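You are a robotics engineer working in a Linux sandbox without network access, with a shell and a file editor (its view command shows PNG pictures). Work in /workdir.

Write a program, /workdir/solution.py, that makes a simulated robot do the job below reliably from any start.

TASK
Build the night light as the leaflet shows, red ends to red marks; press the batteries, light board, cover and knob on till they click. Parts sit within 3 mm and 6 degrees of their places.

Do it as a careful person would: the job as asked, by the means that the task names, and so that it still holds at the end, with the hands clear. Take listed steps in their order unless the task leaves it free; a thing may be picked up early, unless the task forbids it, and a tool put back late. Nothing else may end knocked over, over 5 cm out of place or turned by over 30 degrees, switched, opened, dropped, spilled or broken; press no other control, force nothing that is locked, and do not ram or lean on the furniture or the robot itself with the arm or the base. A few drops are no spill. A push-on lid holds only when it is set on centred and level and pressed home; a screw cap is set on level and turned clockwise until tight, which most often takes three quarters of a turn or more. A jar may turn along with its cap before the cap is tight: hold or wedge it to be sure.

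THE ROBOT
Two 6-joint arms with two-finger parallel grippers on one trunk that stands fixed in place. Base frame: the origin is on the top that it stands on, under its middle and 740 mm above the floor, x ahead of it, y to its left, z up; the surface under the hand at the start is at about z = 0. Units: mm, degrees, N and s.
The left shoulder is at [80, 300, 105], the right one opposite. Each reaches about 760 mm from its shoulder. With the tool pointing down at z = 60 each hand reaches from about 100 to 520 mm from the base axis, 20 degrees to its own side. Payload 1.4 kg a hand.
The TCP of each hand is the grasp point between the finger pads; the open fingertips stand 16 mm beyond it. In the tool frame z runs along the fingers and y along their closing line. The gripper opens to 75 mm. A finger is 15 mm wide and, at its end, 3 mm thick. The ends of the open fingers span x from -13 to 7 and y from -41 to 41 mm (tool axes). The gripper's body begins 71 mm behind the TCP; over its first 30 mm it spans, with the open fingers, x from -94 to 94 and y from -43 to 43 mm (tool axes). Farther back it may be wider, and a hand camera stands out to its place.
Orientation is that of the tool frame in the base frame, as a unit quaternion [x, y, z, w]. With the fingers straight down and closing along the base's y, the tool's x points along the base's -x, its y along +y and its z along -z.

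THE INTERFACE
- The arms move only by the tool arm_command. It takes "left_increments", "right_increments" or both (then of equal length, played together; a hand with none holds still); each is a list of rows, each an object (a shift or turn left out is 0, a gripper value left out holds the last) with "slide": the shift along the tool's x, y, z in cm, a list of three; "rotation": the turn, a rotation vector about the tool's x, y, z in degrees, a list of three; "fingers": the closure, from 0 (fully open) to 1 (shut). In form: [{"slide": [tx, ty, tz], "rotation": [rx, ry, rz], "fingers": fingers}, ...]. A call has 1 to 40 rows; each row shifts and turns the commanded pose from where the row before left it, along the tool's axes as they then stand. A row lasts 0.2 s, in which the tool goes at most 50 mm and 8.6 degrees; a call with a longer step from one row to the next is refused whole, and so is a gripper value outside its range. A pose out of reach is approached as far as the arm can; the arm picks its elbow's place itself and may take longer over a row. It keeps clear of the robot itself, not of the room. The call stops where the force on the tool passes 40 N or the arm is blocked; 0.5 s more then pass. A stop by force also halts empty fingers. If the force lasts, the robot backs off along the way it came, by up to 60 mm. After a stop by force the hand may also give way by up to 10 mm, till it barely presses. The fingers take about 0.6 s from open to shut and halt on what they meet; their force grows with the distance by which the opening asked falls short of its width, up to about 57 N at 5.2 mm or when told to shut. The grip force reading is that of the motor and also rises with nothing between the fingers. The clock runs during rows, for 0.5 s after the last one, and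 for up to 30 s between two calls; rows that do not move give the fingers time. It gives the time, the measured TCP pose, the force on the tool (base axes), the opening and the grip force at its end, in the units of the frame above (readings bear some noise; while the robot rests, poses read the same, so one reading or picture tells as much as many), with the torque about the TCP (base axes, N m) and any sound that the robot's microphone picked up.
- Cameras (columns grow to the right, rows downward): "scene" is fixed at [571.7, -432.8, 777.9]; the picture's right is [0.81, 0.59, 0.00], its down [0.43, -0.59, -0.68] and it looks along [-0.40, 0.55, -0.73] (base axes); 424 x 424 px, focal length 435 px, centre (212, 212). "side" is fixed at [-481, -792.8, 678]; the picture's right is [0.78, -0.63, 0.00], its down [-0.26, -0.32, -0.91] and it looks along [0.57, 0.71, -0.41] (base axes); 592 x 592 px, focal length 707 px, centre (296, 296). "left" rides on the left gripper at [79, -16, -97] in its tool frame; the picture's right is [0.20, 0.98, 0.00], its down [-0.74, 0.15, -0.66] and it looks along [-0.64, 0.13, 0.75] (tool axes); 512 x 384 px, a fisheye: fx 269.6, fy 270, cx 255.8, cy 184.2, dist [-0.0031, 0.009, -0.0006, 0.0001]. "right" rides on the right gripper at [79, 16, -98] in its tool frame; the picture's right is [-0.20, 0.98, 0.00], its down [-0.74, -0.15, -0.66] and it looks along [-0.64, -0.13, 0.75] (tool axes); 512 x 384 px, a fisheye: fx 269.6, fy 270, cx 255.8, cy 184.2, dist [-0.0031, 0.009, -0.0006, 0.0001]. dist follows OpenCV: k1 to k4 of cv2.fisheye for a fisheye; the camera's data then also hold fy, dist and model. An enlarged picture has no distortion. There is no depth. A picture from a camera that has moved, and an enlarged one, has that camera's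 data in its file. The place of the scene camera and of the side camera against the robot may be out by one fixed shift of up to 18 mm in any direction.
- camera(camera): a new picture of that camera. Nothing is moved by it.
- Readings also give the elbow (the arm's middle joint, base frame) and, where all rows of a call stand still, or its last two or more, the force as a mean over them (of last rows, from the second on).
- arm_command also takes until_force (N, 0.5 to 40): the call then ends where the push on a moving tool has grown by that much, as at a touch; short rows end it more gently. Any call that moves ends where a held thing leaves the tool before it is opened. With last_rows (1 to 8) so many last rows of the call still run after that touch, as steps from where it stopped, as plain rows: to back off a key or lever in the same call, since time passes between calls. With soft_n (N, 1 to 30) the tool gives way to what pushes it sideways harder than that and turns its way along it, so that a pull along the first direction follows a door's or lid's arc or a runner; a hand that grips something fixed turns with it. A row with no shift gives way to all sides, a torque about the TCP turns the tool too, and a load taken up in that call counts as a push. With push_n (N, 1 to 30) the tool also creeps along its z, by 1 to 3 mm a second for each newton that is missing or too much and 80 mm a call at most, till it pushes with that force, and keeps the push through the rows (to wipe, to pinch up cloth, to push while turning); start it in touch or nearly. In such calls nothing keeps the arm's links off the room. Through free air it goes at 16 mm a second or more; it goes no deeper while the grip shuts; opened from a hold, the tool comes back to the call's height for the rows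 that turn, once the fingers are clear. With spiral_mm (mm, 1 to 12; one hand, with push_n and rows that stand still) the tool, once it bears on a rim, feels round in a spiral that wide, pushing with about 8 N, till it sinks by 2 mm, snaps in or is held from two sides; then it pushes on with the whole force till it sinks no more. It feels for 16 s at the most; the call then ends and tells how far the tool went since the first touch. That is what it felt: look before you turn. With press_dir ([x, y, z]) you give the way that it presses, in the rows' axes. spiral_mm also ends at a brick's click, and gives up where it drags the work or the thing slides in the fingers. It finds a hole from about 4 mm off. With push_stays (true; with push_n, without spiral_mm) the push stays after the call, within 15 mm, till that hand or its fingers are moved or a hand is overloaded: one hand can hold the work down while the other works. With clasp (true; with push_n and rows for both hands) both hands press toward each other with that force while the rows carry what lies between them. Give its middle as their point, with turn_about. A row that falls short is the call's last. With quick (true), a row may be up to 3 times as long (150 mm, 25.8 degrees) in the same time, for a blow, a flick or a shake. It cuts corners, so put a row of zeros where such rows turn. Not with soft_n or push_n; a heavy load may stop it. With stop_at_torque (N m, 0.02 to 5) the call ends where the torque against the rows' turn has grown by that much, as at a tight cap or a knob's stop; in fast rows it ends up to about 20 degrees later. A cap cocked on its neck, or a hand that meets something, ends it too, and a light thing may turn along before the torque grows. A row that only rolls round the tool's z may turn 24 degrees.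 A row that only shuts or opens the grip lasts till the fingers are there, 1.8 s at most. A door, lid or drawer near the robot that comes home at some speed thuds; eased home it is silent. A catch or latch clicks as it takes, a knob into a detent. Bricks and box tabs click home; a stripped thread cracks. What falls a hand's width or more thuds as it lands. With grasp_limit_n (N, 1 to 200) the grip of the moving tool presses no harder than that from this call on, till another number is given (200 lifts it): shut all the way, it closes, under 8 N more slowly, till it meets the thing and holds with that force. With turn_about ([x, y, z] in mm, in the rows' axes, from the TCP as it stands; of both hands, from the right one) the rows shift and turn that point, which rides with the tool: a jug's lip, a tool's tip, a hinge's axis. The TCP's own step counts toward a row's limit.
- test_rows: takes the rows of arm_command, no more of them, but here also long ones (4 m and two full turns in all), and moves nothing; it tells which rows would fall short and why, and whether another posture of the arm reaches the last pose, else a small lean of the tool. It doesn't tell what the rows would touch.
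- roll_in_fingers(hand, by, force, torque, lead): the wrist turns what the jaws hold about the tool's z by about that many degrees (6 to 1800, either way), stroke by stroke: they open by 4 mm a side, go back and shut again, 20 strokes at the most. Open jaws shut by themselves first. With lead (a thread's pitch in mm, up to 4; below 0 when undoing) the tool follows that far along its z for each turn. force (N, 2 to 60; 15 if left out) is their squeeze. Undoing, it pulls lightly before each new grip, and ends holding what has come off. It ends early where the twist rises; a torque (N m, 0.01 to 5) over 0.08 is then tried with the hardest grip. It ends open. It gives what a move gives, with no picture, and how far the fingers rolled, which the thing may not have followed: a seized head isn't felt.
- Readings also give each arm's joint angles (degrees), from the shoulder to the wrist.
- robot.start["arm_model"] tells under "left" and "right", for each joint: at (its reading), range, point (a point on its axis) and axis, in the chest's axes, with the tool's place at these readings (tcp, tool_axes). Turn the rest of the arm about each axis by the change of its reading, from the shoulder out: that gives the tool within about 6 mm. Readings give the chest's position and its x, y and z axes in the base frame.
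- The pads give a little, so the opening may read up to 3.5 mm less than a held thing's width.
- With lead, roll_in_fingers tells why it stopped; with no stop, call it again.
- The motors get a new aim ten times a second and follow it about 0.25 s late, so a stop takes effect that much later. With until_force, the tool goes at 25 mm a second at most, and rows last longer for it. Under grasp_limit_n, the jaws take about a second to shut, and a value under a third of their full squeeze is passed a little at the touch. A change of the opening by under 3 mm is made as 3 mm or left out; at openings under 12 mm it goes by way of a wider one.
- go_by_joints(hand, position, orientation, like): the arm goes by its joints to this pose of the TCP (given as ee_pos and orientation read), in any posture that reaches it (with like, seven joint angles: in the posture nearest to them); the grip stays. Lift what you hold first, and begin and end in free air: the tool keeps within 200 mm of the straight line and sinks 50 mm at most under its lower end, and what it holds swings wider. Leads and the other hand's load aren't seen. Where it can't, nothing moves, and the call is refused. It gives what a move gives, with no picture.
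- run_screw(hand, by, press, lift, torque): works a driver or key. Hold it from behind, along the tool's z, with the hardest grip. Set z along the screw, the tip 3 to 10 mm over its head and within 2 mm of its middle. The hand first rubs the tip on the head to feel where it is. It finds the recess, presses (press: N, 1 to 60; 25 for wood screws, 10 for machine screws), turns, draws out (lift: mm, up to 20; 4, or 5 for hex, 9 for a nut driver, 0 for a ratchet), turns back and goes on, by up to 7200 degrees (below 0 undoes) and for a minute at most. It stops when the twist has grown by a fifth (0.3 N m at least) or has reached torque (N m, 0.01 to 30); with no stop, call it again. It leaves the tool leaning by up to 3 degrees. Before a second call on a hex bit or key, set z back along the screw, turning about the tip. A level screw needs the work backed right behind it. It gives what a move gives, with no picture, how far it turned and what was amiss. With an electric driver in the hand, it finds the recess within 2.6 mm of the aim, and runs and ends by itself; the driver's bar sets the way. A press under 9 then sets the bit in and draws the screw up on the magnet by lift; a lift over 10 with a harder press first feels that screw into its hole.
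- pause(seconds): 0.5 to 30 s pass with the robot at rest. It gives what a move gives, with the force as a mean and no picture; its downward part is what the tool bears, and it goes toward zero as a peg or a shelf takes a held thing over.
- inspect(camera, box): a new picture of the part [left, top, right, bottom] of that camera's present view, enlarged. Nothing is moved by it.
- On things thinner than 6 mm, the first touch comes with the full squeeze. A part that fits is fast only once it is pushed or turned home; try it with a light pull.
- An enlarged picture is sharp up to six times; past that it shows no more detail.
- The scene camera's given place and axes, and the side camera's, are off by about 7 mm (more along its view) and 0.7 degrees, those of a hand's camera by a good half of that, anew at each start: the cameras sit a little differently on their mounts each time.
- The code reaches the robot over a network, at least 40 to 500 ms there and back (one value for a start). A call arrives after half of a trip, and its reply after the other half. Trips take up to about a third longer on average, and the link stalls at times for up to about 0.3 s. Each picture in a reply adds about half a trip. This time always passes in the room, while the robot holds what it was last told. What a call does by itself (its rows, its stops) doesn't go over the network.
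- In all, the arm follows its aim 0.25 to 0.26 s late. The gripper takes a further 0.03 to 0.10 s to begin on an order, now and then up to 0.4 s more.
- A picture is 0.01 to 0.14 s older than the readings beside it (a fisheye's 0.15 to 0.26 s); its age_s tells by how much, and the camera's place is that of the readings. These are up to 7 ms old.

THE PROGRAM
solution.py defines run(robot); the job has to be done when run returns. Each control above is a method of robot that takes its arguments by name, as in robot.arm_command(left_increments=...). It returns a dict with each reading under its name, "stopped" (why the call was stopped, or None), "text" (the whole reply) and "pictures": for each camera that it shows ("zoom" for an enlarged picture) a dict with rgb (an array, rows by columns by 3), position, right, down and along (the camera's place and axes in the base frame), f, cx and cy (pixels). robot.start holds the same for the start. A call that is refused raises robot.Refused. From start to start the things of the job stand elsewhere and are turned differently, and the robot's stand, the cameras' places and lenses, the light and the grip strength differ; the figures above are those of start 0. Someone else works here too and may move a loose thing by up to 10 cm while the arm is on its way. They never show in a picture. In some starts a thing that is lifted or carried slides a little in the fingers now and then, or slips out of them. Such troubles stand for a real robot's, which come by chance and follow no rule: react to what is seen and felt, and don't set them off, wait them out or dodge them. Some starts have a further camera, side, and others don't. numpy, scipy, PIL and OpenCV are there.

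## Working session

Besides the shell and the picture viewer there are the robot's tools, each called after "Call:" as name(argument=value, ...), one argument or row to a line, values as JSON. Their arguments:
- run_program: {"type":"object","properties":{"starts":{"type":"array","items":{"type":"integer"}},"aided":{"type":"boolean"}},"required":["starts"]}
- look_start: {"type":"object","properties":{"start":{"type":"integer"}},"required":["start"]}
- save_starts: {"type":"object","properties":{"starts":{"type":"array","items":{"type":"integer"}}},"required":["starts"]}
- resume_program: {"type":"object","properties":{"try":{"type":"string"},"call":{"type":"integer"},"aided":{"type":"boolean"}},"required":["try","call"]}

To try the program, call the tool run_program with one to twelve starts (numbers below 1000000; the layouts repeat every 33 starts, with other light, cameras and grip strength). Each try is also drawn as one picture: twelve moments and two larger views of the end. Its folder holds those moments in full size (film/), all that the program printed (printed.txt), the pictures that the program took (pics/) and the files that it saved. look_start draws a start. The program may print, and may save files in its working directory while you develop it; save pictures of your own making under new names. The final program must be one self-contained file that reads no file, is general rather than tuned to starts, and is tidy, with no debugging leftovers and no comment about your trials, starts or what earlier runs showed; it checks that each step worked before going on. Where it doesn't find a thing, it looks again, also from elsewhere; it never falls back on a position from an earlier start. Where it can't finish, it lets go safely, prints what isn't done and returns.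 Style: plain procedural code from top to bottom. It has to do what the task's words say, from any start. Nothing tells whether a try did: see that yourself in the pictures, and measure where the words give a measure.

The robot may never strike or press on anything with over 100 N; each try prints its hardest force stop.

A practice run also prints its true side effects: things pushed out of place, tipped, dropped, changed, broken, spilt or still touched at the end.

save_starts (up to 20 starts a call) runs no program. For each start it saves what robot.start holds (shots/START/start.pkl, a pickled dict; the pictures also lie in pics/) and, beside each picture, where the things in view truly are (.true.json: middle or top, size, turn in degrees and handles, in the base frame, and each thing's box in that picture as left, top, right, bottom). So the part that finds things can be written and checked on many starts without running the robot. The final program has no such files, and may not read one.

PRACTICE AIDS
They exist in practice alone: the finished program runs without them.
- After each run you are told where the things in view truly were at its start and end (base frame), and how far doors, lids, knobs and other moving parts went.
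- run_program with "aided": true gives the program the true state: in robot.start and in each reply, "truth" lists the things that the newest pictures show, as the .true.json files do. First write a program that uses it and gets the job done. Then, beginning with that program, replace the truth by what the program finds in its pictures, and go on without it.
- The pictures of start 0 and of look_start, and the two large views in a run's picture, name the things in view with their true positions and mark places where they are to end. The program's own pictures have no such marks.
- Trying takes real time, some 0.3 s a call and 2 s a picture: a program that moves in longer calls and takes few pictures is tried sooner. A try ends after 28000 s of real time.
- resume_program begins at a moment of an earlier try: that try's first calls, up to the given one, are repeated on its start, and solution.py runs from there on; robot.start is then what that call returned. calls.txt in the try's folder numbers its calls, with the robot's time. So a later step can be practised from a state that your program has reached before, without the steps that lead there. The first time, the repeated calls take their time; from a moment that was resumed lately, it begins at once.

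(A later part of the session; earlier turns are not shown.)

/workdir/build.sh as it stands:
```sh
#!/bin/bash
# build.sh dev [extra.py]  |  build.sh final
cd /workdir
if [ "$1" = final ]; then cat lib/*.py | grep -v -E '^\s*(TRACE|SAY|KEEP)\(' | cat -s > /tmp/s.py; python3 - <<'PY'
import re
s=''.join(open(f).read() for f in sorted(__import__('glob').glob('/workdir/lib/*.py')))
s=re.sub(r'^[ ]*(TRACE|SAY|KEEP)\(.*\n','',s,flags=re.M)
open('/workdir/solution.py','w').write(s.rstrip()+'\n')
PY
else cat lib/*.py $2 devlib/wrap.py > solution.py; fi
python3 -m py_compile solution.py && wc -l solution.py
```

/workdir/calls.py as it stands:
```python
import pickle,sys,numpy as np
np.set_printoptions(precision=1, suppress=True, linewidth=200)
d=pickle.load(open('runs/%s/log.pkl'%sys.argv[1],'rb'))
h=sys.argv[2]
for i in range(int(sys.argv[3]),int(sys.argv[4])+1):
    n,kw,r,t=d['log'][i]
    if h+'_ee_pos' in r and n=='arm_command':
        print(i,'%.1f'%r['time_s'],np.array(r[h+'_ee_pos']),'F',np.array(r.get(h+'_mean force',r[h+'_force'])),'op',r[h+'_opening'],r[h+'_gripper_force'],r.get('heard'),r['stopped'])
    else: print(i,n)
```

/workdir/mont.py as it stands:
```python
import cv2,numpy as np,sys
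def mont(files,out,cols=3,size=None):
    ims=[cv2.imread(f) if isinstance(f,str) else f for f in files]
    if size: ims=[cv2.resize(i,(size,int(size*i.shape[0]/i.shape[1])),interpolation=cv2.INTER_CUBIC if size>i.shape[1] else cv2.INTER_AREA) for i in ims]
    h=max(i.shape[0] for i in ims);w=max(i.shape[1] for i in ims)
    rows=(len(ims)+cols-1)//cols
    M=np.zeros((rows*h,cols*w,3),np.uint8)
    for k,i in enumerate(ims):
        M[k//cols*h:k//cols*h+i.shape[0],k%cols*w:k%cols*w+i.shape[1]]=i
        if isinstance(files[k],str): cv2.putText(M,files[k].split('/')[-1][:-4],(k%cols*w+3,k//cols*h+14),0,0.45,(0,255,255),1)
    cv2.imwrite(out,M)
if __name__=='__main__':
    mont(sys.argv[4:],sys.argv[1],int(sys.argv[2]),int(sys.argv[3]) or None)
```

Call:
run_program(
  starts=[144,145,146,147,148,149,150,151,152,153,154,155],
)

```text
start 144: the program ran to its end; ended at 562 s after 304 calls; force stops 0; side effects: none; picture: runs/053_start144/film.png
truly, at the start (base frame, mm): lamp base middle [230.0, -228.0, 27.0], turned -89.0 degrees; wave panel middle [180.0, -385.0, 31.0], turned -111.0 degrees; hill panel middle [223.0, -401.0, 43.0], turned -111.0 degrees; mountain panel middle [266.0, -418.0, 56.0], turned -111.0 degrees; sun panel middle [308.0, -434.0, 70.0], turned -111.0 degrees; battery middle [436.0, 64.0, 7.0], turned 3.0 degrees; battery middle [67.0, 82.0, 7.0], turned 39.0 degrees; light board middle [346.0, -260.0, 8.0], turned 55.0 degrees; slotted cover middle [182.0, -45.0, 22.0], turned -114.0 degrees; dimmer knob middle [301.0, -63.0, 9.0], turned -13.0 degrees; battery rest middle [260.0, 130.0, 7.0], turned 0.0 degrees; panel rack middle [245.0, -410.0, 10.0], turned -111.0 degrees
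truly, at the end (base frame, mm): lamp base middle [229.0, -229.0, 27.0], turned -90.0 degrees; wave panel middle [231.0, -228.0, 65.0], turned 90.0 degrees; hill panel middle [242.0, -228.0, 77.0], turned 90.0 degrees; mountain panel middle [253.0, -229.0, 90.0], turned -90.0 degrees; sun panel middle [264.0, -229.0, 104.0], turned 90.0 degrees; battery middle [201.0, -269.0, 28.0], turned -90.0 degrees; battery middle [201.0, -189.0, 27.0], turned -91.0 degrees; light board middle [248.0, -229.0, 24.0], turned -90.0 degrees; slotted cover middle [229.0, -229.0, 32.0], turned -90.0 degrees; dimmer knob middle [201.0, -229.0, 51.0], turned -102.0 degrees; panel rack middle [245.0, -410.0, 10.0], turned -111.0 degrees; battery rest middle [260.0, 130.0, 7.0], turned 0.0 degrees; leaflet middle [573.0, -257.0, 133.0], turned -77.0 degrees
The night light is built.
calls 304 cpu 52

start 145: the program ran to its end; ended at 671 s after 303 calls; force stops 0; side effects: none; picture: runs/053_start145/film.png
truly, at the start (base frame, mm): lamp base middle [267.0, -171.0, 27.0], turned -7.0 degrees; wave panel middle [168.0, -358.0, 31.0], turned -106.0 degrees; hill panel middle [212.0, -371.0, 43.0], turned -106.0 degrees; mountain panel middle [256.0, -383.0, 56.0], turned -106.0 degrees; sun panel middle [299.0, -396.0, 70.0], turned -106.0 degrees; battery middle [329.0, 239.0, 10.0], turned -143.0 degrees; battery middle [448.0, -131.0, 7.0], turned 3.0 degrees; light board middle [214.0, 373.0, 8.0], turned 4.0 degrees; slotted cover middle [248.0, 85.0, 22.0], turned 86.0 degrees; dimmer knob middle [82.0, -19.0, 9.0], turned 106.0 degrees; battery rest middle [380.0, 217.0, 7.0], turned 16.0 degrees; panel rack middle [234.0, -377.0, 10.0], turned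 -106.0 degrees
truly, at the end (base frame, mm): lamp base middle [267.0, -171.0, 27.0], turned -7.0 degrees; wave panel middle [267.0, -169.0, 65.0], turned -7.0 degrees; hill panel middle [269.0, -158.0, 77.0], turned -7.0 degrees; mountain panel middle [270.0, -147.0, 90.0], turned -7.0 degrees; sun panel middle [272.0, -136.0, 104.0], turned -7.0 degrees; battery middle [224.0, -194.0, 28.0], turned -8.0 degrees; battery middle [303.0, -204.0, 28.0], turned -7.0 degrees; light board middle [269.0, -152.0, 24.0], turned -7.0 degrees; slotted cover middle [267.0, -171.0, 32.0], turned -7.0 degrees; dimmer knob middle [263.0, -199.0, 51.0], turned 161.0 degrees; panel rack middle [234.0, -377.0, 10.0], turned -106.0 degrees; battery rest middle [380.0, 217.0, 7.0], turned 16.0 degrees
Trying again: the base has moved
The night light is built.
calls 303 cpu 46

start 146: the program ran to its end; ended at 580 s after 318 calls; force stops 0; side effects: none; picture: runs/053_start146/film.png
truly, at the start (base frame, mm): lamp base middle [245.0, -170.0, 27.0], turned -74.0 degrees; wave panel middle [175.0, -419.0, 31.0], turned -88.0 degrees; hill panel middle [221.0, -417.0, 43.0], turned -88.0 degrees; mountain panel middle [267.0, -415.0, 56.0], turned -88.0 degrees; sun panel middle [311.0, -414.0, 70.0], turned -88.0 degrees; battery middle [319.0, 88.0, 7.0], turned -31.0 degrees; battery middle [239.0, 136.0, 7.0], turned 61.0 degrees; light board middle [397.0, -80.0, 8.0], turned 89.0 degrees; slotted cover middle [132.0, 49.0, 22.0], turned -85.0 degrees; dimmer knob middle [406.0, 218.0, 9.0], turned -169.0 degrees; battery rest middle [260.0, 230.0, 7.0], turned 0.0 degrees; panel rack middle [244.0, -416.0, 10.0], turned -88.0 degrees
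truly, at the end (base frame, mm): lamp base middle [245.0, -170.0, 27.0], turned -74.0 degrees; wave panel middle [248.0, -170.0, 65.0], turned -75.0 degrees; hill panel middle [258.0, -166.0, 77.0], turned -74.0 degrees; mountain panel middle [269.0, -164.0, 90.0], turned -74.0 degrees; sun panel middle [279.0, -161.0, 104.0], turned 106.0 degrees; battery middle [208.0, -139.0, 28.0], turned -74.0 degrees; battery middle [229.0, -216.0, 28.0], turned -74.0 degrees; light board middle [264.0, -165.0, 24.0], turned -75.0 degrees; slotted cover middle [245.0, -170.0, 32.0], turned -75.0 degrees; dimmer knob middle [218.0, -178.0, 51.0], turned -126.0 degrees; panel rack middle [245.0, -416.0, 10.0], turned -88.0 degrees; battery rest middle [260.0, 230.0, 7.0], turned 0.0 degrees; leaflet middle [601.0, -266.0, 133.0], turned -95.0 degrees
Trying again: the fingers missed the knob
The night light is built.
calls 318 cpu 48

start 147: the program ran to its end; ended at 507 s after 320 calls; force stops 0; side effects: none; picture: runs/053_start147/film.png
truly, at the start (base frame, mm): lamp base middle [438.0, 168.0, 27.0], turned 120.0 degrees; wave panel middle [189.0, 1.0, 31.0], turned -110.0 degrees; hill panel middle [232.0, -14.0, 43.0], turned -110.0 degrees; mountain panel middle [275.0, -30.0, 56.0], turned -110.0 degrees; sun panel middle [317.0, -45.0, 70.0], turned -110.0 degrees; battery middle [721.0, 329.0, 7.0], turned -170.0 degrees; battery middle [529.0, 324.0, 7.0], turned 156.0 degrees; light board middle [646.0, 245.0, 8.0], turned 105.0 degrees; slotted cover middle [393.0, 430.0, 22.0], turned -63.0 degrees; dimmer knob middle [510.0, 278.0, 9.0], turned 151.0 degrees; panel rack middle [254.0, -22.0, 10.0], turned -110.0 degrees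; leaflet middle [549.0, -101.0, 133.0], turned -136.0 degrees; battery rest middle [629.0, 474.0, 7.0], turned -45.0 degrees
truly, at the end (base frame, mm): lamp base middle [438.0, 168.0, 27.0], turned 120.0 degrees; wave panel middle [436.0, 167.0, 65.0], turned -60.0 degrees; hill panel middle [426.0, 161.0, 77.0], turned -60.0 degrees; mountain panel middle [417.0, 155.0, 90.0], turned -60.0 degrees; sun panel middle [408.0, 150.0, 104.0], turned -60.0 degrees; battery middle [442.0, 216.0, 27.0], turned 120.0 degrees; battery middle [483.0, 147.0, 27.0], turned 120.0 degrees; light board middle [422.0, 158.0, 24.0], turned 120.0 degrees; slotted cover middle [438.0, 168.0, 32.0], turned 120.0 degrees; dimmer knob middle [462.0, 182.0, 51.0], turned 163.0 degrees; panel rack middle [254.0, -22.0, 10.0], turned -110.0 degrees
The night light is built.
calls 320 cpu 40

start 148: the program ran to its end; ended at 660 s after 337 calls; force stops 0; side effects: none; picture: runs/053_start148/film.png
truly, at the start (base frame, mm): lamp base middle [214.0, 67.0, 27.0], turned -15.0 degrees; wave panel middle [224.0, -181.0, 31.0], turned -106.0 degrees; hill panel middle [268.0, -194.0, 43.0], turned -106.0 degrees; mountain panel middle [313.0, -207.0, 56.0], turned -106.0 degrees; sun panel middle [355.0, -219.0, 70.0], turned -106.0 degrees; battery middle [352.0, 205.0, 7.0], turned -56.0 degrees; battery middle [259.0, 328.0, 7.0], turned -172.0 degrees; light board middle [380.0, 90.0, 8.0], turned 161.0 degrees; slotted cover middle [233.0, 239.0, 22.0], turned -9.0 degrees; dimmer knob middle [306.0, 509.0, 9.0], turned -142.0 degrees; panel rack middle [290.0, -200.0, 10.0], turned -106.0 degrees; battery rest middle [260.0, 430.0, 7.0], turned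 0.0 degrees; leaflet middle [590.0, -26.0, 133.0], turned -95.0 degrees
truly, at the end (base frame, mm): lamp base middle [213.0, 69.0, 27.0], turned -14.0 degrees; wave panel middle [213.0, 71.0, 65.0], turned 166.0 degrees; hill panel middle [216.0, 82.0, 77.0], turned -14.0 degrees; mountain panel middle [219.0, 93.0, 90.0], turned -14.0 degrees; sun panel middle [222.0, 104.0, 104.0], turned -15.0 degrees; battery middle [167.0, 52.0, 27.0], turned -15.0 degrees; battery middle [245.0, 32.0, 28.0], turned -14.0 degrees; light board middle [218.0, 87.0, 24.0], turned -15.0 degrees; slotted cover middle [213.0, 69.0, 32.0], turned -14.0 degrees; dimmer knob middle [206.0, 42.0, 51.0], turned -158.0 degrees; panel rack middle [290.0, -200.0, 10.0], turned -107.0 degrees; battery rest middle [260.0, 430.0, 7.0], turned 0.0 degrees
The night light is built.
calls 337 cpu 58

start 149: the program ran to its end; ended at 679 s after 373 calls; force stops 0; side effects: none; picture: runs/053_start149/film.png
truly, at the start (base frame, mm): lamp base middle [348.0, -186.0, 27.0], turned -77.0 degrees; wave panel middle [188.0, -426.0, 31.0], turned -81.0 degrees; hill panel middle [233.0, -419.0, 43.0], turned -81.0 degrees; mountain panel middle [279.0, -412.0, 56.0], turned -81.0 degrees; sun panel middle [323.0, -405.0, 70.0], turned -81.0 degrees; battery middle [455.0, 208.0, 7.0], turned -147.0 degrees; battery middle [222.0, 337.0, 7.0], turned -121.0 degrees; light board middle [308.0, 33.0, 8.0], turned -1.0 degrees; slotted cover middle [160.0, -14.0, 22.0], turned 152.0 degrees; dimmer knob middle [367.0, 241.0, 9.0], turned 145.0 degrees; battery rest middle [260.0, 230.0, 7.0], turned 0.0 degrees; panel rack middle [256.0, -415.0, 10.0], turned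 -81.0 degrees; leaflet middle [578.0, -92.0, 133.0], turned -93.0 degrees
truly, at the end (base frame, mm): lamp base middle [348.0, -187.0, 27.0], turned -77.0 degrees; wave panel middle [351.0, -187.0, 65.0], turned -77.0 degrees; hill panel middle [361.0, -184.0, 77.0], turned -77.0 degrees; mountain panel middle [372.0, -182.0, 90.0], turned -77.0 degrees; sun panel middle [382.0, -179.0, 104.0], turned -77.0 degrees; battery middle [329.0, -232.0, 27.0], turned -77.0 degrees; light board middle [366.0, -183.0, 24.0], turned -77.0 degrees; slotted cover middle [348.0, -187.0, 32.0], turned -77.0 degrees; dimmer knob middle [320.0, -193.0, 51.0], turned 69.0 degrees; battery rest middle [260.0, 230.0, 7.0], turned 0.0 degrees; panel rack middle [256.0, -415.0, 10.0], turned -80.0 degrees
The night light is built.
calls 373 cpu 59

start 150: the program ran to its end; ended at 546 s after 317 calls; force stops 0; side effects: none; picture: runs/053_start150/film.png
truly, at the start (base frame, mm): lamp base middle [446.0, 118.0, 27.0], turned 158.0 degrees; wave panel middle [249.0, -31.0, 31.0], turned -127.0 degrees; hill panel middle [286.0, -58.0, 43.0], turned -127.0 degrees; mountain panel middle [323.0, -86.0, 56.0], turned -127.0 degrees; sun panel middle [358.0, -113.0, 70.0], turned -127.0 degrees; battery middle [488.0, 483.0, 7.0], turned 158.0 degrees; battery middle [593.0, 316.0, 7.0], turned -144.0 degrees; light board middle [567.0, 230.0, 8.0], turned -60.0 degrees; slotted cover middle [396.0, 344.0, 22.0], turned -119.0 degrees; dimmer knob middle [495.0, 303.0, 9.0], turned 25.0 degrees; panel rack middle [304.0, -72.0, 10.0], turned -127.0 degrees; battery rest middle [527.0, 571.0, 7.0], turned -21.0 degrees; leaflet middle [659.0,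 11.0, 133.0], turned -138.0 degrees
truly, at the end (base frame, mm): lamp base middle [447.0, 119.0, 27.0], turned 158.0 degrees; wave panel middle [446.0, 116.0, 65.0], turned -22.0 degrees; hill panel middle [442.0, 106.0, 77.0], turned -22.0 degrees; mountain panel middle [438.0, 95.0, 90.0], turned -22.0 degrees; sun panel middle [433.0, 85.0, 104.0], turned 158.0 degrees; battery middle [494.0, 130.0, 27.0], turned 158.0 degrees; battery middle [420.0, 159.0, 27.0], turned 158.0 degrees; light board middle [440.0, 101.0, 24.0], turned 158.0 degrees; slotted cover middle [447.0, 119.0, 32.0], turned 158.0 degrees; dimmer knob middle [457.0, 144.0, 51.0], turned 170.0 degrees; panel rack middle [304.0, -72.0, 10.0], turned -127.0 degrees
The night light is built.
calls 317 cpu 40

start 151: the program ran to its end; ended at 509 s after 292 calls; force stops 0; side effects: none; picture: runs/053_start151/film.png
truly, at the start (base frame, mm): lamp base middle [236.0, -22.0, 27.0], turned 177.0 degrees; wave panel middle [305.0, -233.0, 31.0], turned -66.0 degrees; hill panel middle [347.0, -214.0, 43.0], turned -66.0 degrees; mountain panel middle [389.0, -195.0, 56.0], turned -66.0 degrees; sun panel middle [430.0, -177.0, 70.0], turned -66.0 degrees; battery middle [359.0, 404.0, 7.0], turned 71.0 degrees; battery middle [532.0, 426.0, 7.0], turned 171.0 degrees; light board middle [127.0, 129.0, 8.0], turned -101.0 degrees; slotted cover middle [332.0, 141.0, 22.0], turned 39.0 degrees; dimmer knob middle [184.0, 258.0, 9.0], turned -96.0 degrees; panel rack middle [368.0, -204.0, 10.0], turned -66.0 degrees; battery rest middle [260.0, 430.0, 7.0], turned 0.0 degrees; leaflet middle [580.0, 59.0, 133.0], turned -89.0 degrees
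truly, at the end (base frame, mm): lamp base middle [236.0, -22.0, 27.0], turned 178.0 degrees; wave panel middle [236.0, -25.0, 65.0], turned -2.0 degrees; hill panel middle [236.0, -36.0, 77.0], turned -2.0 degrees; mountain panel middle [235.0, -47.0, 90.0], turned -2.0 degrees; sun panel middle [234.0, -58.0, 104.0], turned -2.0 degrees; battery middle [277.0, 4.0, 28.0], turned 178.0 degrees; battery middle [197.0, 7.0, 28.0], turned 177.0 degrees; light board middle [235.0, -41.0, 24.0], turned 178.0 degrees; slotted cover middle [236.0, -22.0, 32.0], turned 178.0 degrees; dimmer knob middle [237.0, 6.0, 51.0], turned 65.0 degrees; battery rest middle [260.0, 430.0, 7.0], turned 0.0 degrees; panel rack middle [365.0, -205.0, 10.0], turned -66.0 degrees
The night light is built.
calls 292 cpu 48

start 152: the program ran to its end; ended at 599 s after 327 calls; force stops 0; side effects: none; picture: runs/053_start152/film.png
truly, at the start (base frame, mm): lamp base middle [217.0, -178.0, 27.0], turned -60.0 degrees; wave panel middle [202.0, -355.0, 31.0], turned -110.0 degrees; hill panel middle [245.0, -371.0, 43.0], turned -110.0 degrees; mountain panel middle [288.0, -387.0, 56.0], turned -110.0 degrees; sun panel middle [330.0, -402.0, 70.0], turned -110.0 degrees; battery middle [112.0, 176.0, 7.0], turned -152.0 degrees; battery middle [239.0, 342.0, 7.0], turned 40.0 degrees; light board middle [509.0, 108.0, 8.0], turned -121.0 degrees; slotted cover middle [175.0, 29.0, 22.0], turned 10.0 degrees; dimmer knob middle [346.0, 114.0, 9.0], turned 62.0 degrees; battery rest middle [260.0, 230.0, 7.0], turned 0.0 degrees; panel rack middle [266.0, -379.0, 10.0], turned -110.0 degrees
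truly, at the end (base frame, mm): lamp base middle [217.0, -179.0, 27.0], turned -60.0 degrees; wave panel middle [220.0, -178.0, 65.0], turned 120.0 degrees; hill panel middle [229.0, -173.0, 77.0], turned 120.0 degrees; mountain panel middle [238.0, -167.0, 90.0], turned 120.0 degrees; sun panel middle [248.0, -162.0, 104.0], turned -60.0 degrees; battery middle [173.0, -159.0, 28.0], turned -59.0 degrees; battery middle [213.0, -228.0, 27.0], turned -60.0 degrees; light board middle [234.0, -170.0, 24.0], turned -60.0 degrees; slotted cover middle [217.0, -179.0, 32.0], turned -60.0 degrees; dimmer knob middle [193.0, -193.0, 51.0], turned 63.0 degrees; panel rack middle [266.0, -379.0, 10.0], turned -110.0 degrees; battery rest middle [260.0, 230.0, 7.0], turned 0.0 degrees; leaflet middle [552.0, -209.0, 133.0], turned -94.0 degrees
Trying again: the left hand found no way
The night light is built.
calls 327 cpu 48

start 153: the program ran to its end; ended at 549 s after 289 calls; force stops 0; side effects: none; picture: runs/053_start153/film.png
truly, at the start (base frame, mm): lamp base middle [135.0, -99.0, 27.0], turned -14.0 degrees; wave panel middle [283.0, -375.0, 31.0], turned -101.0 degrees; hill panel middle [328.0, -384.0, 43.0], turned -101.0 degrees; mountain panel middle [373.0, -393.0, 56.0], turned -101.0 degrees; sun panel middle [417.0, -401.0, 70.0], turned -101.0 degrees; battery middle [342.0, -128.0, 7.0], turned 149.0 degrees; battery middle [381.0, 297.0, 7.0], turned 68.0 degrees; light board middle [400.0, -37.0, 8.0], turned 90.0 degrees; slotted cover middle [227.0, 59.0, 22.0], turned -15.0 degrees; dimmer knob middle [409.0, 86.0, 9.0], turned -8.0 degrees; battery rest middle [260.0, 230.0, 7.0], turned 0.0 degrees; panel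 rack middle [351.0, -388.0, 10.0], turned -101.0 degrees; leaflet middle [615.0, -62.0, 133.0], turned -89.0 degrees
truly, at the end (base frame, mm): lamp base middle [136.0, -99.0, 27.0], turned -14.0 degrees; wave panel middle [137.0, -97.0, 65.0], turned -14.0 degrees; hill panel middle [139.0, -86.0, 77.0], turned -14.0 degrees; mountain panel middle [142.0, -75.0, 90.0], turned 166.0 degrees; sun panel middle [145.0, -65.0, 104.0], turned 166.0 degrees; battery middle [90.0, -116.0, 28.0], turned -14.0 degrees; battery middle [168.0, -136.0, 28.0], turned -15.0 degrees; light board middle [141.0, -81.0, 24.0], turned -14.0 degrees; slotted cover middle [136.0, -99.0, 32.0], turned -14.0 degrees; dimmer knob middle [129.0, -126.0, 51.0], turned 22.0 degrees; battery rest middle [260.0, 230.0, 7.0], turned 0.0 degrees; panel rack middle [351.0, -388.0, 10.0], turned -101.0 degrees
The night light is built.
calls 289 cpu 42

start 154: the program ran to its end; ended at 737 s after 342 calls; force stops 0; side effects: none; picture: runs/053_start154/film.png
truly, at the start (base frame, mm): lamp base middle [312.0, -202.0, 27.0], turned 169.0 degrees; wave panel middle [130.0, -420.0, 31.0], turned -88.0 degrees; hill panel middle [176.0, -418.0, 43.0], turned -88.0 degrees; mountain panel middle [222.0, -417.0, 56.0], turned -88.0 degrees; sun panel middle [267.0, -416.0, 70.0], turned -88.0 degrees; battery middle [350.0, 60.0, 7.0], turned 152.0 degrees; battery middle [432.0, 32.0, 7.0], turned -14.0 degrees; light board middle [459.0, 156.0, 8.0], turned -159.0 degrees; slotted cover middle [206.0, 19.0, 22.0], turned -39.0 degrees; dimmer knob middle [30.0, 174.0, 9.0], turned -46.0 degrees; panel rack middle [199.0, -418.0, 10.0], turned -88.0 degrees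; battery rest middle [260.0, 230.0, 7.0], turned 0.0 degrees
truly, at the end (base frame, mm): lamp base middle [313.0, -202.0, 27.0], turned 169.0 degrees; wave panel middle [312.0, -204.0, 65.0], turned -11.0 degrees; hill panel middle [310.0, -215.0, 77.0], turned -10.0 degrees; mountain panel middle [308.0, -226.0, 90.0], turned -11.0 degrees; sun panel middle [306.0, -237.0, 104.0], turned -11.0 degrees; battery middle [357.0, -182.0, 27.0], turned 169.0 degrees; battery middle [278.0, -167.0, 28.0], turned 169.0 degrees; light board middle [309.0, -220.0, 24.0], turned 169.0 degrees; slotted cover middle [313.0, -202.0, 32.0], turned 169.0 degrees; dimmer knob middle [318.0, -174.0, 51.0], turned 168.0 degrees; battery rest middle [260.0, 230.0, 7.0], turned 0.0 degrees; panel rack middle [199.0, -418.0, 10.0], turned -88.0 degrees
Trying again: the second battery is not where it was
Trying again: the fingers missed the knob
The night light is built.
calls 342 cpu 53

start 155: the program ran to its end; ended at 540 s after 290 calls; force stops 0; side effects: none; picture: runs/053_start155/film.png
truly, at the start (base frame, mm): lamp base middle [207.0, -154.0, 27.0], turned -10.0 degrees; wave panel middle [309.0, -391.0, 31.0], turned -63.0 degrees; hill panel middle [350.0, -370.0, 43.0], turned -63.0 degrees; mountain panel middle [391.0, -349.0, 56.0], turned -63.0 degrees; sun panel middle [434.0, -327.0, 70.0], turned -63.0 degrees; battery middle [364.0, 337.0, 7.0], turned 123.0 degrees; battery middle [223.0, 109.0, 7.0], turned -19.0 degrees; light board middle [61.0, 113.0, 8.0], turned -139.0 degrees; slotted cover middle [206.0, 5.0, 22.0], turned -169.0 degrees; dimmer knob middle [418.0, -37.0, 9.0], turned -102.0 degrees; panel rack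 middle [371.0, -359.0, 10.0], turned -63.0 degrees; battery rest middle [260.0, 230.0, 7.0], turned 0.0 degrees; leaflet middle [598.0, -96.0, 133.0], turned -92.0 degrees
truly, at the end (base frame, mm): lamp base middle [206.0, -155.0, 27.0], turned -10.0 degrees; wave panel middle [206.0, -152.0, 65.0], turned -9.0 degrees; hill panel middle [208.0, -142.0, 77.0], turned -10.0 degrees; mountain panel middle [210.0, -131.0, 90.0], turned -9.0 degrees; sun panel middle [212.0, -120.0, 104.0], turned -10.0 degrees; battery middle [162.0, -176.0, 28.0], turned -10.0 degrees; battery middle [241.0, -189.0, 27.0], turned -9.0 degrees; light board middle [209.0, -136.0, 24.0], turned -10.0 degrees; slotted cover middle [206.0, -155.0, 32.0], turned -10.0 degrees; dimmer knob middle [201.0, -182.0, 51.0], turned 142.0 degrees; battery rest middle [260.0, 230.0, 7.0], turned 0.0 degrees; panel rack middle [370.0, -360.0, 10.0], turned -63.0 degrees
The night light is built.
calls 290 cpu 54
```

```bash
cd /workdir; grep -E "pressed|observe (first|second) battery" runs/053_start149/said.txt | cut -c1-140; for s in 145 146 152 154; do echo "== $s"; grep -n -B7 -A7 SETBACK runs/053_start$s/said.txt | cut -c1-170; done
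```

```text
[42 72s]   #15 observe first battery share 0.88 n 58 odd 7 moved [ 10.9 -12.1  -4.8  -1.6   0.1  -0.1]
[44 76s]   #16 observe first battery share 0.95 n 118 odd 6 moved [ 0.5 -4.6  1.7  1.7 -0.   0.7]
[46 77s]   #17 observe first battery share 0.98 n 147 odd 3 moved [-0.8 -0.5  0.5 -0.1 -0.1  0.1]
[65 110s]   #20 observe first battery share 0.97 n 83 odd 9 moved [-2.5  5.6  2.   1.1 -0.1 -0.1]
[68 122s]   #21 observe first battery share 0.84 n 80 odd 4 moved [-3.6 -0.1 -2.7 -0.3 -0.8  0.5]
[70 125s]   #22 observe first battery share 0.94 n 118 odd 6 moved [-1.6  2.6  0.7  0.6 -0.2 -0.4]
[86 152s]   pressed 11 True [ 0.   0.6 11.1]
[91 159s]   #28 observe first battery share 0.84 n 103 odd 1 moved [ 0.8 -0.1  0.5 -0.7 -0.4 -0.2]
[94 170s]   #29 observe second battery share 0.90 n 89 odd 10 moved [ 1.8 -0.5 -1.  -0.4 -1.2 -1.2]
[96 175s]   #30 observe second battery share 0.96 n 132 odd 1 moved [-0.  -0.2  1.1 -0.4  0.6  0.3]
[114 212s]   #33 observe second battery share 0.93 n 99 odd 1 moved [-0.  -1.2  1.6  0.1 -0.9  0.6]
[117 229s]   #34 observe second battery share 0.97 n 119 odd 3 moved [ 2.5 -1.   1.1  0.2  1.1 -0.1]
[119 230s]   #35 observe second battery share 0.97 n 144 odd 1 moved [ 0.1 -0.1 -0.7  0.1  0.4  0.1]
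[138 263s]   pressed 11 True [-1.4 -0.7  9.3]
[143 270s]   #40 observe second battery share 0.91 n 100 odd 0 moved [-0.7 -0.   0.6  0.  -0.1  0. ]
[170 310s]   pressed 16 True [-0.5 -0.6 16.9]
[195 356s]   pressed 16 True [ 1.6  0.9 17. ]
[226 410s]   pressed 16 True [ 0.3 -1.9 16.3]
== 145
29-[41 89s]   #16 observe first battery share 0.96 n 44 odd 3 moved [ 4.4  2.5  3.8  0.8  3.3 -4.7]
30-[43 94s]   #17 observe first battery share 0.89 n 100 odd 4 moved [ 4.1 -4.1 -4.2  2.6  3.1  2. ]
31-[45 97s]   #18 observe first battery share 0.95 n 145 odd 3 moved [-1.2 -0.1  0.4 -0.2 -0.7  0.3]
32-[47 102s] closed first battery 12.9 [ 0.2  0.3  0.7 -0.2  0.1 -0.1]
33-[49 105s]   #19 held first battery share 0.91 n 78 odd -1 moved [ 0.8 -0.1  0.6 -0.2 -0.4  0.2]
34-[51 112s]   #20 observe base share 0.81 n 277 odd 1 moved [ 4.6  2.9 -0.   0.   0.5  0.3]
35-[54 125s]   #21 observe base share 0.95 n 420 odd 5 moved [ 2.9  0.2  9.2 -0.8 -0.4  0.6]
36:[54 125s] SETBACK the base has moved
37-[56 128s]   #22 observe base share 0.95 n 432 odd 0 moved [ 0.1  0.5 -0.2 -0.1 -0.  -0. ]
38-[57 128s]   #23 held first battery share 0.90 n 77 odd -1 moved [ 0.  -0.1 -0.2 -0.2 -0.6  0.3]
39-[59 132s]   #24 observe base share 0.93 n 424 odd 1 moved [-0.3 -0.1  0.1 -0.2  0.1  0.1]
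40-[64 141s]     unsettled [ 1.2  0.4 -1.6 -0.2 -0.  -0.1]
41-[64 141s] try first battery base (0, 0) 0
42-[65 144s] down first battery [ -0.7  -0.5   3.7 -10.1  -0.2   0. ] [-0.3 -1.2  2.9]
43-[67 148s]   pressed 11 True [-0.4 -2.3 10.7]
== 146
76-[133 234s]   pressed 21 True [-1.9  0.3 19.4]
77-[138 242s]   #42 observe cover share 1.00 n 291 odd 0 moved [ 0.2 -0.2  0.4  0.  -0.3  0.2]
78-[138 242s] ===== knob left score 138 True out [0. 0. 1.] pitch 15
79-[141 252s]   #43 observe knob share 0.87 n 27 odd 1 moved [  6.  -11.1  11.9  -2.3  -2.5   0.4]
80-[143 256s]   #44 observe knob share 0.65 n 47 odd 12 moved [-7.1  0.7  5.7  6.3 -2.   2.3]
81-[145 258s]   #45 observe knob share 0.81 n 99 odd 18 moved [-0.2 -0.3 -4.   4.2 -1.9 -5.4]
82-[148 263s] closed knob 0.0 [ 0.4  1.5  3.6 -0.7  0.2  0.2]
83:[150 266s] SETBACK the fingers missed the knob
84-[152 272s]   mark knob [ 289.  -145.1] 0.40
85-[153 272s]   mark knob [404.9 205. ] 0.37
86-[154 272s]   #46 found 0.82 True knob share 0.90 n 72 odd 7 moved [ 5.6 -2.8 -8.2 -4.8  0.4  2.2]
87-[154 272s] ===== knob left score 134 True out [0. 0. 1.] pitch 20
88-[156 278s]   #47 UNSEEN knob share 0.26 n 29 odd -1 moved [ 1.2  8.8 -5.3 -2.1 -0.8 -0.8]
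89-[158 282s]   #48 observe knob share 0.86 n 72 odd 22 moved [  0.5   3.7 -13.2  -5.    0.5  -1.2]
90-[161 288s]   #49 observe knob share 0.92 n 107 odd 17 moved [ 1.5  3.3 -7.7 -2.8 -0.1  1.8]
== 152
59-[100 176s]     unsettled [ 3.   1.   3.3 -0.1  0.4 -0.2]
60-[100 176s] try second battery base (0, 0) 0
61-[101 179s] down second battery [ 0.1 -0.8  5.3 -0.1 -0.3  0.2] [ 0.4 -2.4  1.9]
62-[103 183s]   pressed 11 True [ 0.4 -1.1  8.5]
63-[108 191s]   #35 observe second battery share 0.61 n 60 odd 4 moved [-0.3 -2.  -0.7 -0.2  1.  -0.2]
64-[108 191s] ===== board left score 100 True out [0. 0. 1.] pitch 15
65-[110 197s]   #36 observe board share 0.97 n 238 odd 6 moved [ 0.3  1.1 -5.1 -1.8 -0.4 -0.7]
66:[110 197s] SETBACK the left hand found no way
67-[110 197s] ===== board left score -11 False out [0. 0. 1.] pitch 15
68-[112 204s]   #37 observe board share 0.82 n 266 odd 4 moved [0.  0.4 1.8 0.8 0.8 0.1]
69-[114 205s]   #38 observe board share 0.79 n 278 odd 6 moved [ 1.6 -0.1  0.1  0.2  0.4 -0.1]
70-[116 209s] closed board 34.9 [ 0.8  1.   1.6 -0.   0.4  0.3]
71-[118 211s]   #39 held board share 0.76 n 226 odd -1 moved [ 0.5  0.2  2.8  0.5 -0.1 -0.3]
72-[118 211s] halt board [381.9 -52.1   0. ]
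73-[120 217s]   #40 held board share 0.66 n 196 odd -1 moved [ 0.1  0.1  0.   0.3 -0.  -0.2]
== 154
56-[68 121s] try first battery base (0, 0) 0
57-[69 124s] down first battery [-0.5 -0.5  3.9 -0.3  0.   0.1] [ 0.5 -0.2  2.7]
58-[71 128s]   pressed 11 True [-0.5  0.   8. ]
59-[76 136s]   #30 observe first battery share 0.88 n 111 odd 2 moved [-0.1  0.4 -1.7 -0.8 -0.6  0.1]
60-[76 136s] ===== second battery right score 134 True out [0. 0. 1.] pitch 20
61-[78 142s]   #31 UNSEEN second battery share 0.00 n 0 odd -1 moved [-0.  0. -0. -0.  0.  0.]
62-[80 147s]   #32 UNSEEN second battery share 0.00 n 0 odd -1 moved [ 0.  0. -0.  0. -0. -0.]
63:[80 147s] SETBACK the second battery is not where it was
64-[82 151s]   mark second battery [450.9  24.9] 0.67
65-[83 151s]   #33 found 0.83 True second battery share 0.82 n 73 odd 1 moved [ 4.  -0.4 -4.2 -0.1  0.2 -0.2]
66-[83 151s] ===== second battery right score 97 True out [0. 0. 1.] pitch 10
67-[85 162s]   #34 observe second battery share 0.95 n 127 odd 2 moved [ 1.3 -0.2 -0.5 -0.2 -1.2 -0.4]
68-[88 169s] closed second battery 13.0 [ 0.5  1.  -0.3  0.1  0.  -0. ]
69-[90 172s]   #35 held second battery share 0.84 n 73 odd -1 moved [-0.6  0.2  0.   0.  -0.1 -0.1]
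70-[93 182s]   #36 observe base share 0.98 n 262 odd 2 moved [ 1.   0.9  0.6 -0.1 -0.3  0.1]
--
111-[184 388s]   #58 observe knob share 0.91 n 105 odd 12 moved [ 0.2  4.7  3.7 -0.3  1.4 -2.9]
112-[185 391s]   STOPPED <re.Match object; span=(624, 652), match='as far as the arm can: row 5'> 35.8
113-[186 392s]   STOPPED <re.Match object; span=(626, 654), match='as far as the arm can: row 1'> 35.8
114-[187 393s]   STOPPED <re.Match object; span=(623, 651), match='as far as the arm can: row 1'> 35.8
115-[188 394s]   STOPPED <re.Match object; span=(628, 656), match='as far as the arm can: row 1'> 35.8
116-[188 394s]     unsettled [ 0.8  0.1  5.2  0.1 -0.   0. ]
117-[188 394s] closed knob 35.8 [ 0.8  0.1  5.2  0.1 -0.   0. ]
118:[190 398s] SETBACK the fingers missed the knob
119-[194 414s]   mark knob [ 27.3 172. ] 0.67
120-[195 414s]   #59 found 0.32 True knob share 0.74 n 59 odd 3 moved [ 2.  -1.3  7.2  1.3  1.6  1.2]
121-[195 414s] ===== knob left score 101 True out [0. 0. 1.] pitch 30
122-[197 419s]   #60 observe knob share 0.85 n 82 odd 2 moved [ 1.7 -2.6  5.3 -0.2  0.3 -0.5]
123-[200 430s]   #61 UNSEEN knob share 0.36 n 40 odd -1 moved [-1.3  1.5 18.9 -4.4 11.6 -0.4]
124-[203 442s]   #62 observe knob share 0.92 n 87 odd 8 moved [-3.  -2.8  5.2 -0.5 -1.8 -2.8]
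125-[207 456s] closed knob 20.7 [ 0.4  1.  -0.3 -0.2 -0.1  0.1]
```

```bash
cd /workdir && grep -E "=====" runs/053_start146/said.txt | cut -c1-100; sed -n 1,40p runs/053_start146/said.txt | cut -c1-150 | grep -v mount; sed -n 90,102p runs/053_start146/said.txt | cut -c1-150; rm -f v/*.png; python3 mont.py v/m.png 4 400 runs/053_start146/t04[3-9].jpg runs/053_start146/t050.jpg; python3 calls.py 053_start146 left 138 166 | cut -c1-120
```

```text
[38 52s] ===== first battery right score 146 True out [0. 0. 1.] pitch 0
[64 101s] ===== second battery right score 141 True out [0. 0. 1.] pitch 10
[86 141s] ===== board right score 133 True out [0. 0. 1.] pitch 0
[114 191s] ===== cover right score 146 True out [0. 0. 1.] pitch 0
[138 242s] ===== knob left score 138 True out [0. 0. 1.] pitch 15
[154 272s] ===== knob left score 134 True out [0. 0. 1.] pitch 20
[189 335s] ===== wave right score 140 True out [0. 0. 1.] pitch 0
[214 387s] ===== hill right score 136 True out [0. 0. 1.] pitch 0
[241 436s] ===== mountain right score 133 True out [0. 0. 1.] pitch 0
[268 493s] ===== sun right score 128 True out [0. 0. 1.] pitch 15
[17 21s]   leaflet scene 0.88 [ 616.9 -276.9    9. ]
[20 28s]   mark base [ 248.4 -156.7] 0.40
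[21 28s]   mark base [341.7 502.6] 0.15
[22 28s]   mark cover [152.5  68.7] 0.46
[23 28s]   #7 found 0.70 True cover share 1.00 n 211 odd 0 moved [  6.3 -12.4   9.    1.3   1.8   4.3]
[23 28s]   mark first battery [321.9  87.1] 0.61
[24 28s]   #8 found 0.75 True first battery share 0.93 n 87 odd 4 moved [-3.7 11.3 -8.7 -0.9  2.6 12.7]
[24 28s]   mark second battery [247.2 139.1] 0.57
[25 28s]   #9 found 0.83 True second battery share 0.85 n 52 odd 0 moved [ 3.2  1.6 -2.3  0.   0.2 12.1]
[25 28s]   mark board [401.2 -82.8] 0.33
[26 28s]   mark board [244.  -80.6] 0.33
[27 -1s]   #10 found 0.38 False board share 0.24 n 52 odd -1 moved [ 19.5  -4.6 -28.8   1.3  -6.8  11.4]
[27 -1s]   mark knob [420.  218.3] 0.69
[28 -1s]   #11 found 0.87 True knob share 0.91 n 40 odd 0 moved [-3.4 -6.2  3.7  0.2 -0.3  0.9]
[30 37s]   mark base [ 239.5 -162.4] 0.44
[31 37s]   #12 found 0.52 True base share 0.92 n 308 odd 1 moved [  0.8   0.1  -1.1  -0.1   1.  -13.5]
[31 37s]   mark rack [ 234.8 -413.7] 0.47
[32 37s]   #13 found 0.53 True rack share 0.83 n 222 odd 4 moved [-0.2  0.4 -4.  -0.1  1.4  0.8]
[32 37s]   mark board [394.9 -80.3] 0.37
[33 37s]   #14 found 0.56 True board share 0.92 n 240 odd 3 moved [-1.7 -1.1 -1.5  1.3 -0.  -2. ]
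[35 47s]   mark rest [265. 235.] 0.82
[36 47s]   #15 found 0.88 True rest share 0.87 n 110 odd 1 moved [  3.2   4.5   3.8  -0.9   0.  -12.5]
[38 52s]   leaflet right 0.78 [ 599.7 -277.4    6.7]
[38 52s] ===== first battery right score 146 True out [0. 0. 1.] pitch 0
[40 58s]   #16 observe first battery share 0.99 n 94 odd 16 moved [-2.4  0.1 -5.8 -1.3 -2.1 -3.2]
[42 67s]   #17 observe first battery share 0.95 n 126 odd 4 moved [ 2.9 -0.   1.6 -0.4 -1.7 -1. ]
[44 68s]   #18 observe first battery share 0.97 n 145 odd 5 moved [-1.1 -0.1  0.4 -0.2 -0.6 -0.2]
[48 75s] closed first battery 12.7 [ 0.4  0.2 -0.6 -0.2 -0.2  0.1]
[50 77s]   #19 held first battery share 0.92 n 78 odd -1 moved [ 0.4  0.1  0.1 -0.  -0.2 -0.3]
[52 83s]   #20 observe base share 0.93 n 358 odd 4 moved [ 0.6 -3.   0.3 -0.3  0.9 -0.2]
[53 83s]   #21 held first battery share 0.92 n 79 odd -1 moved [ 0.2  0.1  0.2 -0.  -0.3 -0.2]
[55 86s]   #22 observe base share 0.90 n 348 odd 2 moved [ 0.2 -0.6  0.3  0.1  0.4 -0.2]
[56 87s] try first battery base (0, 0) 0
[57 90s] down first battery [-1.5  1.1  4.3  0.3  0.1 -0.1] [-0.6  0.7  4.6]
[161 288s]   #49 observe knob share 0.92 n 107 odd 17 moved [ 1.5  3.3 -7.7 -2.8 -0.1  1.8]
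[164 293s] closed knob 20.8 [ 1.9 -0.2 -0.1 -0.1 -0.2 -0.1]
[166 295s]   #50 held knob share 1.00 n 95 odd -1 moved [-0.1  0.   0.3  0.6 -2.5 -0.1]
[168 303s]   #51 observe cover share 0.97 n 277 odd 9 moved [ 4.2  5.1 20.8 -0.5 -2.2 -0. ]
[170 309s]   #52 observe cover share 0.94 n 282 odd 5 moved [-1.3  0.8 -1.2 -0.7 -0.2 -0. ]
[172 310s]   #53 observe cover share 0.99 n 281 odd 12 moved [-0.4  1.7  0.1 -0.5 -0.1  0.2]
[173 310s]   #54 held knob share 1.00 n 95 odd -1 moved [-0.1  0.   0.2  0.5 -0.3 -0.2]
[175 313s]   #55 observe cover share 0.98 n 259 odd 2 moved [-0.2  0.6  0.2 -0.3 -0.1  0.1]
[180 319s]     unsettled [-0.8  0.3  0.  -0.1 -0.1 -0.1]
[180 319s] try knob cover (0, 0) 0
[181 322s] down knob [-0.9 -1.2  1.  -0.1  0.2 -0.2] [ 1.  -2.4  2.7]
[184 328s]   pressed 16 True [ 0.5 -2.6 15.7]
[189 335s]   #56 observe knob share 0.95 n 131 odd 5 moved [-1.5 -1.4  0.4 -0.2 -0.4  2.4]
138 inspect
139 248.6 [233.3 323.8 318.9] F [ 0.   0.4 -0.5] op 74.9 0.1 None None
140 251.7 [351.2 248.7 127.7] F [-0.3  0.5  1. ] op 74.9 0.1 None None
141 inspect
142 256.2 [414.8 214.1  59.9] F [ 0.2  0.6 -0.4] op 35.9 0.1 None None
143 inspect
144 257.9 [406.6 209.5  61. ] F [4.2 0.2 1.1] op 35.9 0.0 None None
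145 inspect
146 260.2 [406.3 208.6  35.7] F [ 0.9 -0.3  0.8] op 35.9 0.1 None None
147 261.4 [407.4 208.9  33.7] F [-0.1  0.4 -0.3] op 35.9 0.0 None None
148 263.0 [408.9 208.2  37.2] F [-0.1  0.2  0.4] op 0.0 42.6 None None
149 264.4 [408.  208.4  33.7] F [-2.1  0.2 -0.1] op 35.9 0.1 None None
150 266.5 [406.6 208.4  60.2] F [-0.9 -0.1 -1.5] op 35.9 0.1 None None
151 272.3 [316.  210.8 185.9] F [ 1.1 -0.8  0.4] op 35.9 0.0 None None
152 camera
153 inspect
154 inspect
155 278.5 [405.1 199.3  63.1] F [0.8 0.4 0.4] op 35.9 0.1 None None
156 inspect
157 282.5 [381.1 206.1 139.6] F [-0.2  0.1 -0.2] op 35.9 0.0 None None
158 inspect
159 286.4 [406.2 205.4  64.2] F [ 0.4 -0.1 -0.2] op 35.9 0.0 None None
160 287.6 [404.8 205.3  60.2] F [0.1 0.2 1.2] op 35.9 0.0 None None
161 inspect
162 290.3 [407.6 211.6  25.2] F [-0.4  0.3  0.9] op 35.9 0.1 None None
163 291.5 [406.6 209.4  24.9] F [-0.5  0.   0.2] op 35.9 0.0 None None
164 292.9 [406.5 208.2  24.9] F [-0.6  0.3 -0.1] op 20.8 56.0 None None
165 295.0 [406.5 206.6  50.6] F [ 0.8 -0.2 -0.8] op 20.8 55.5 None None
166 inspect
```

View /workdir/v/m.png

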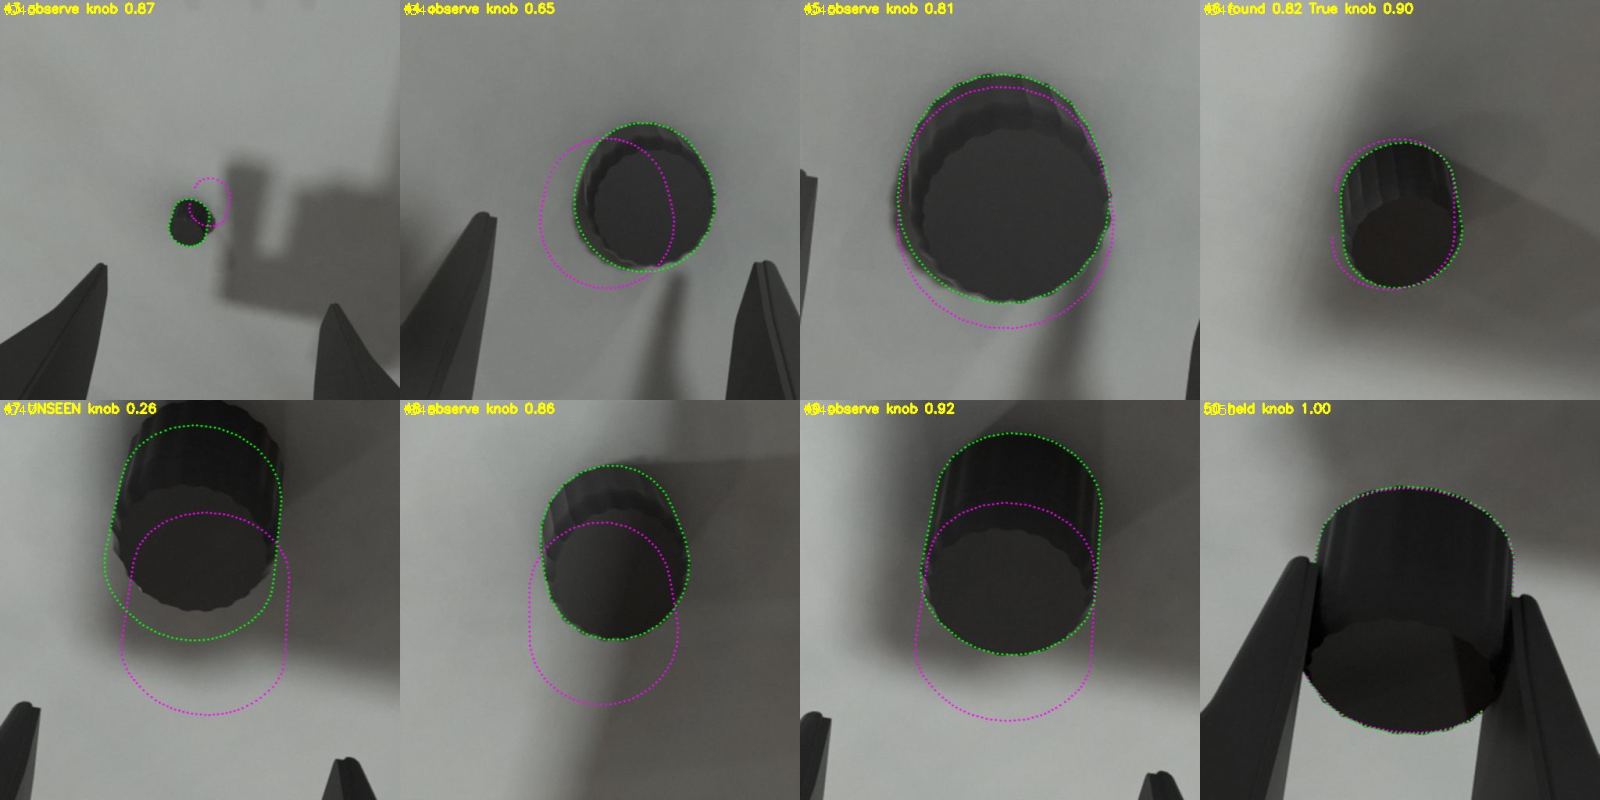

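```bash
cd /workdir && cp -r lib /tmp/lib_053 && ./build.sh final && python3 lint.py | tail -2 && md5sum solution.py
```

```text
2316 solution.py
[]
blank runs Counter({2: 191, 1: 59})
dbd5caa1dff263d97da8ca1d7b3f560f  solution.py
```

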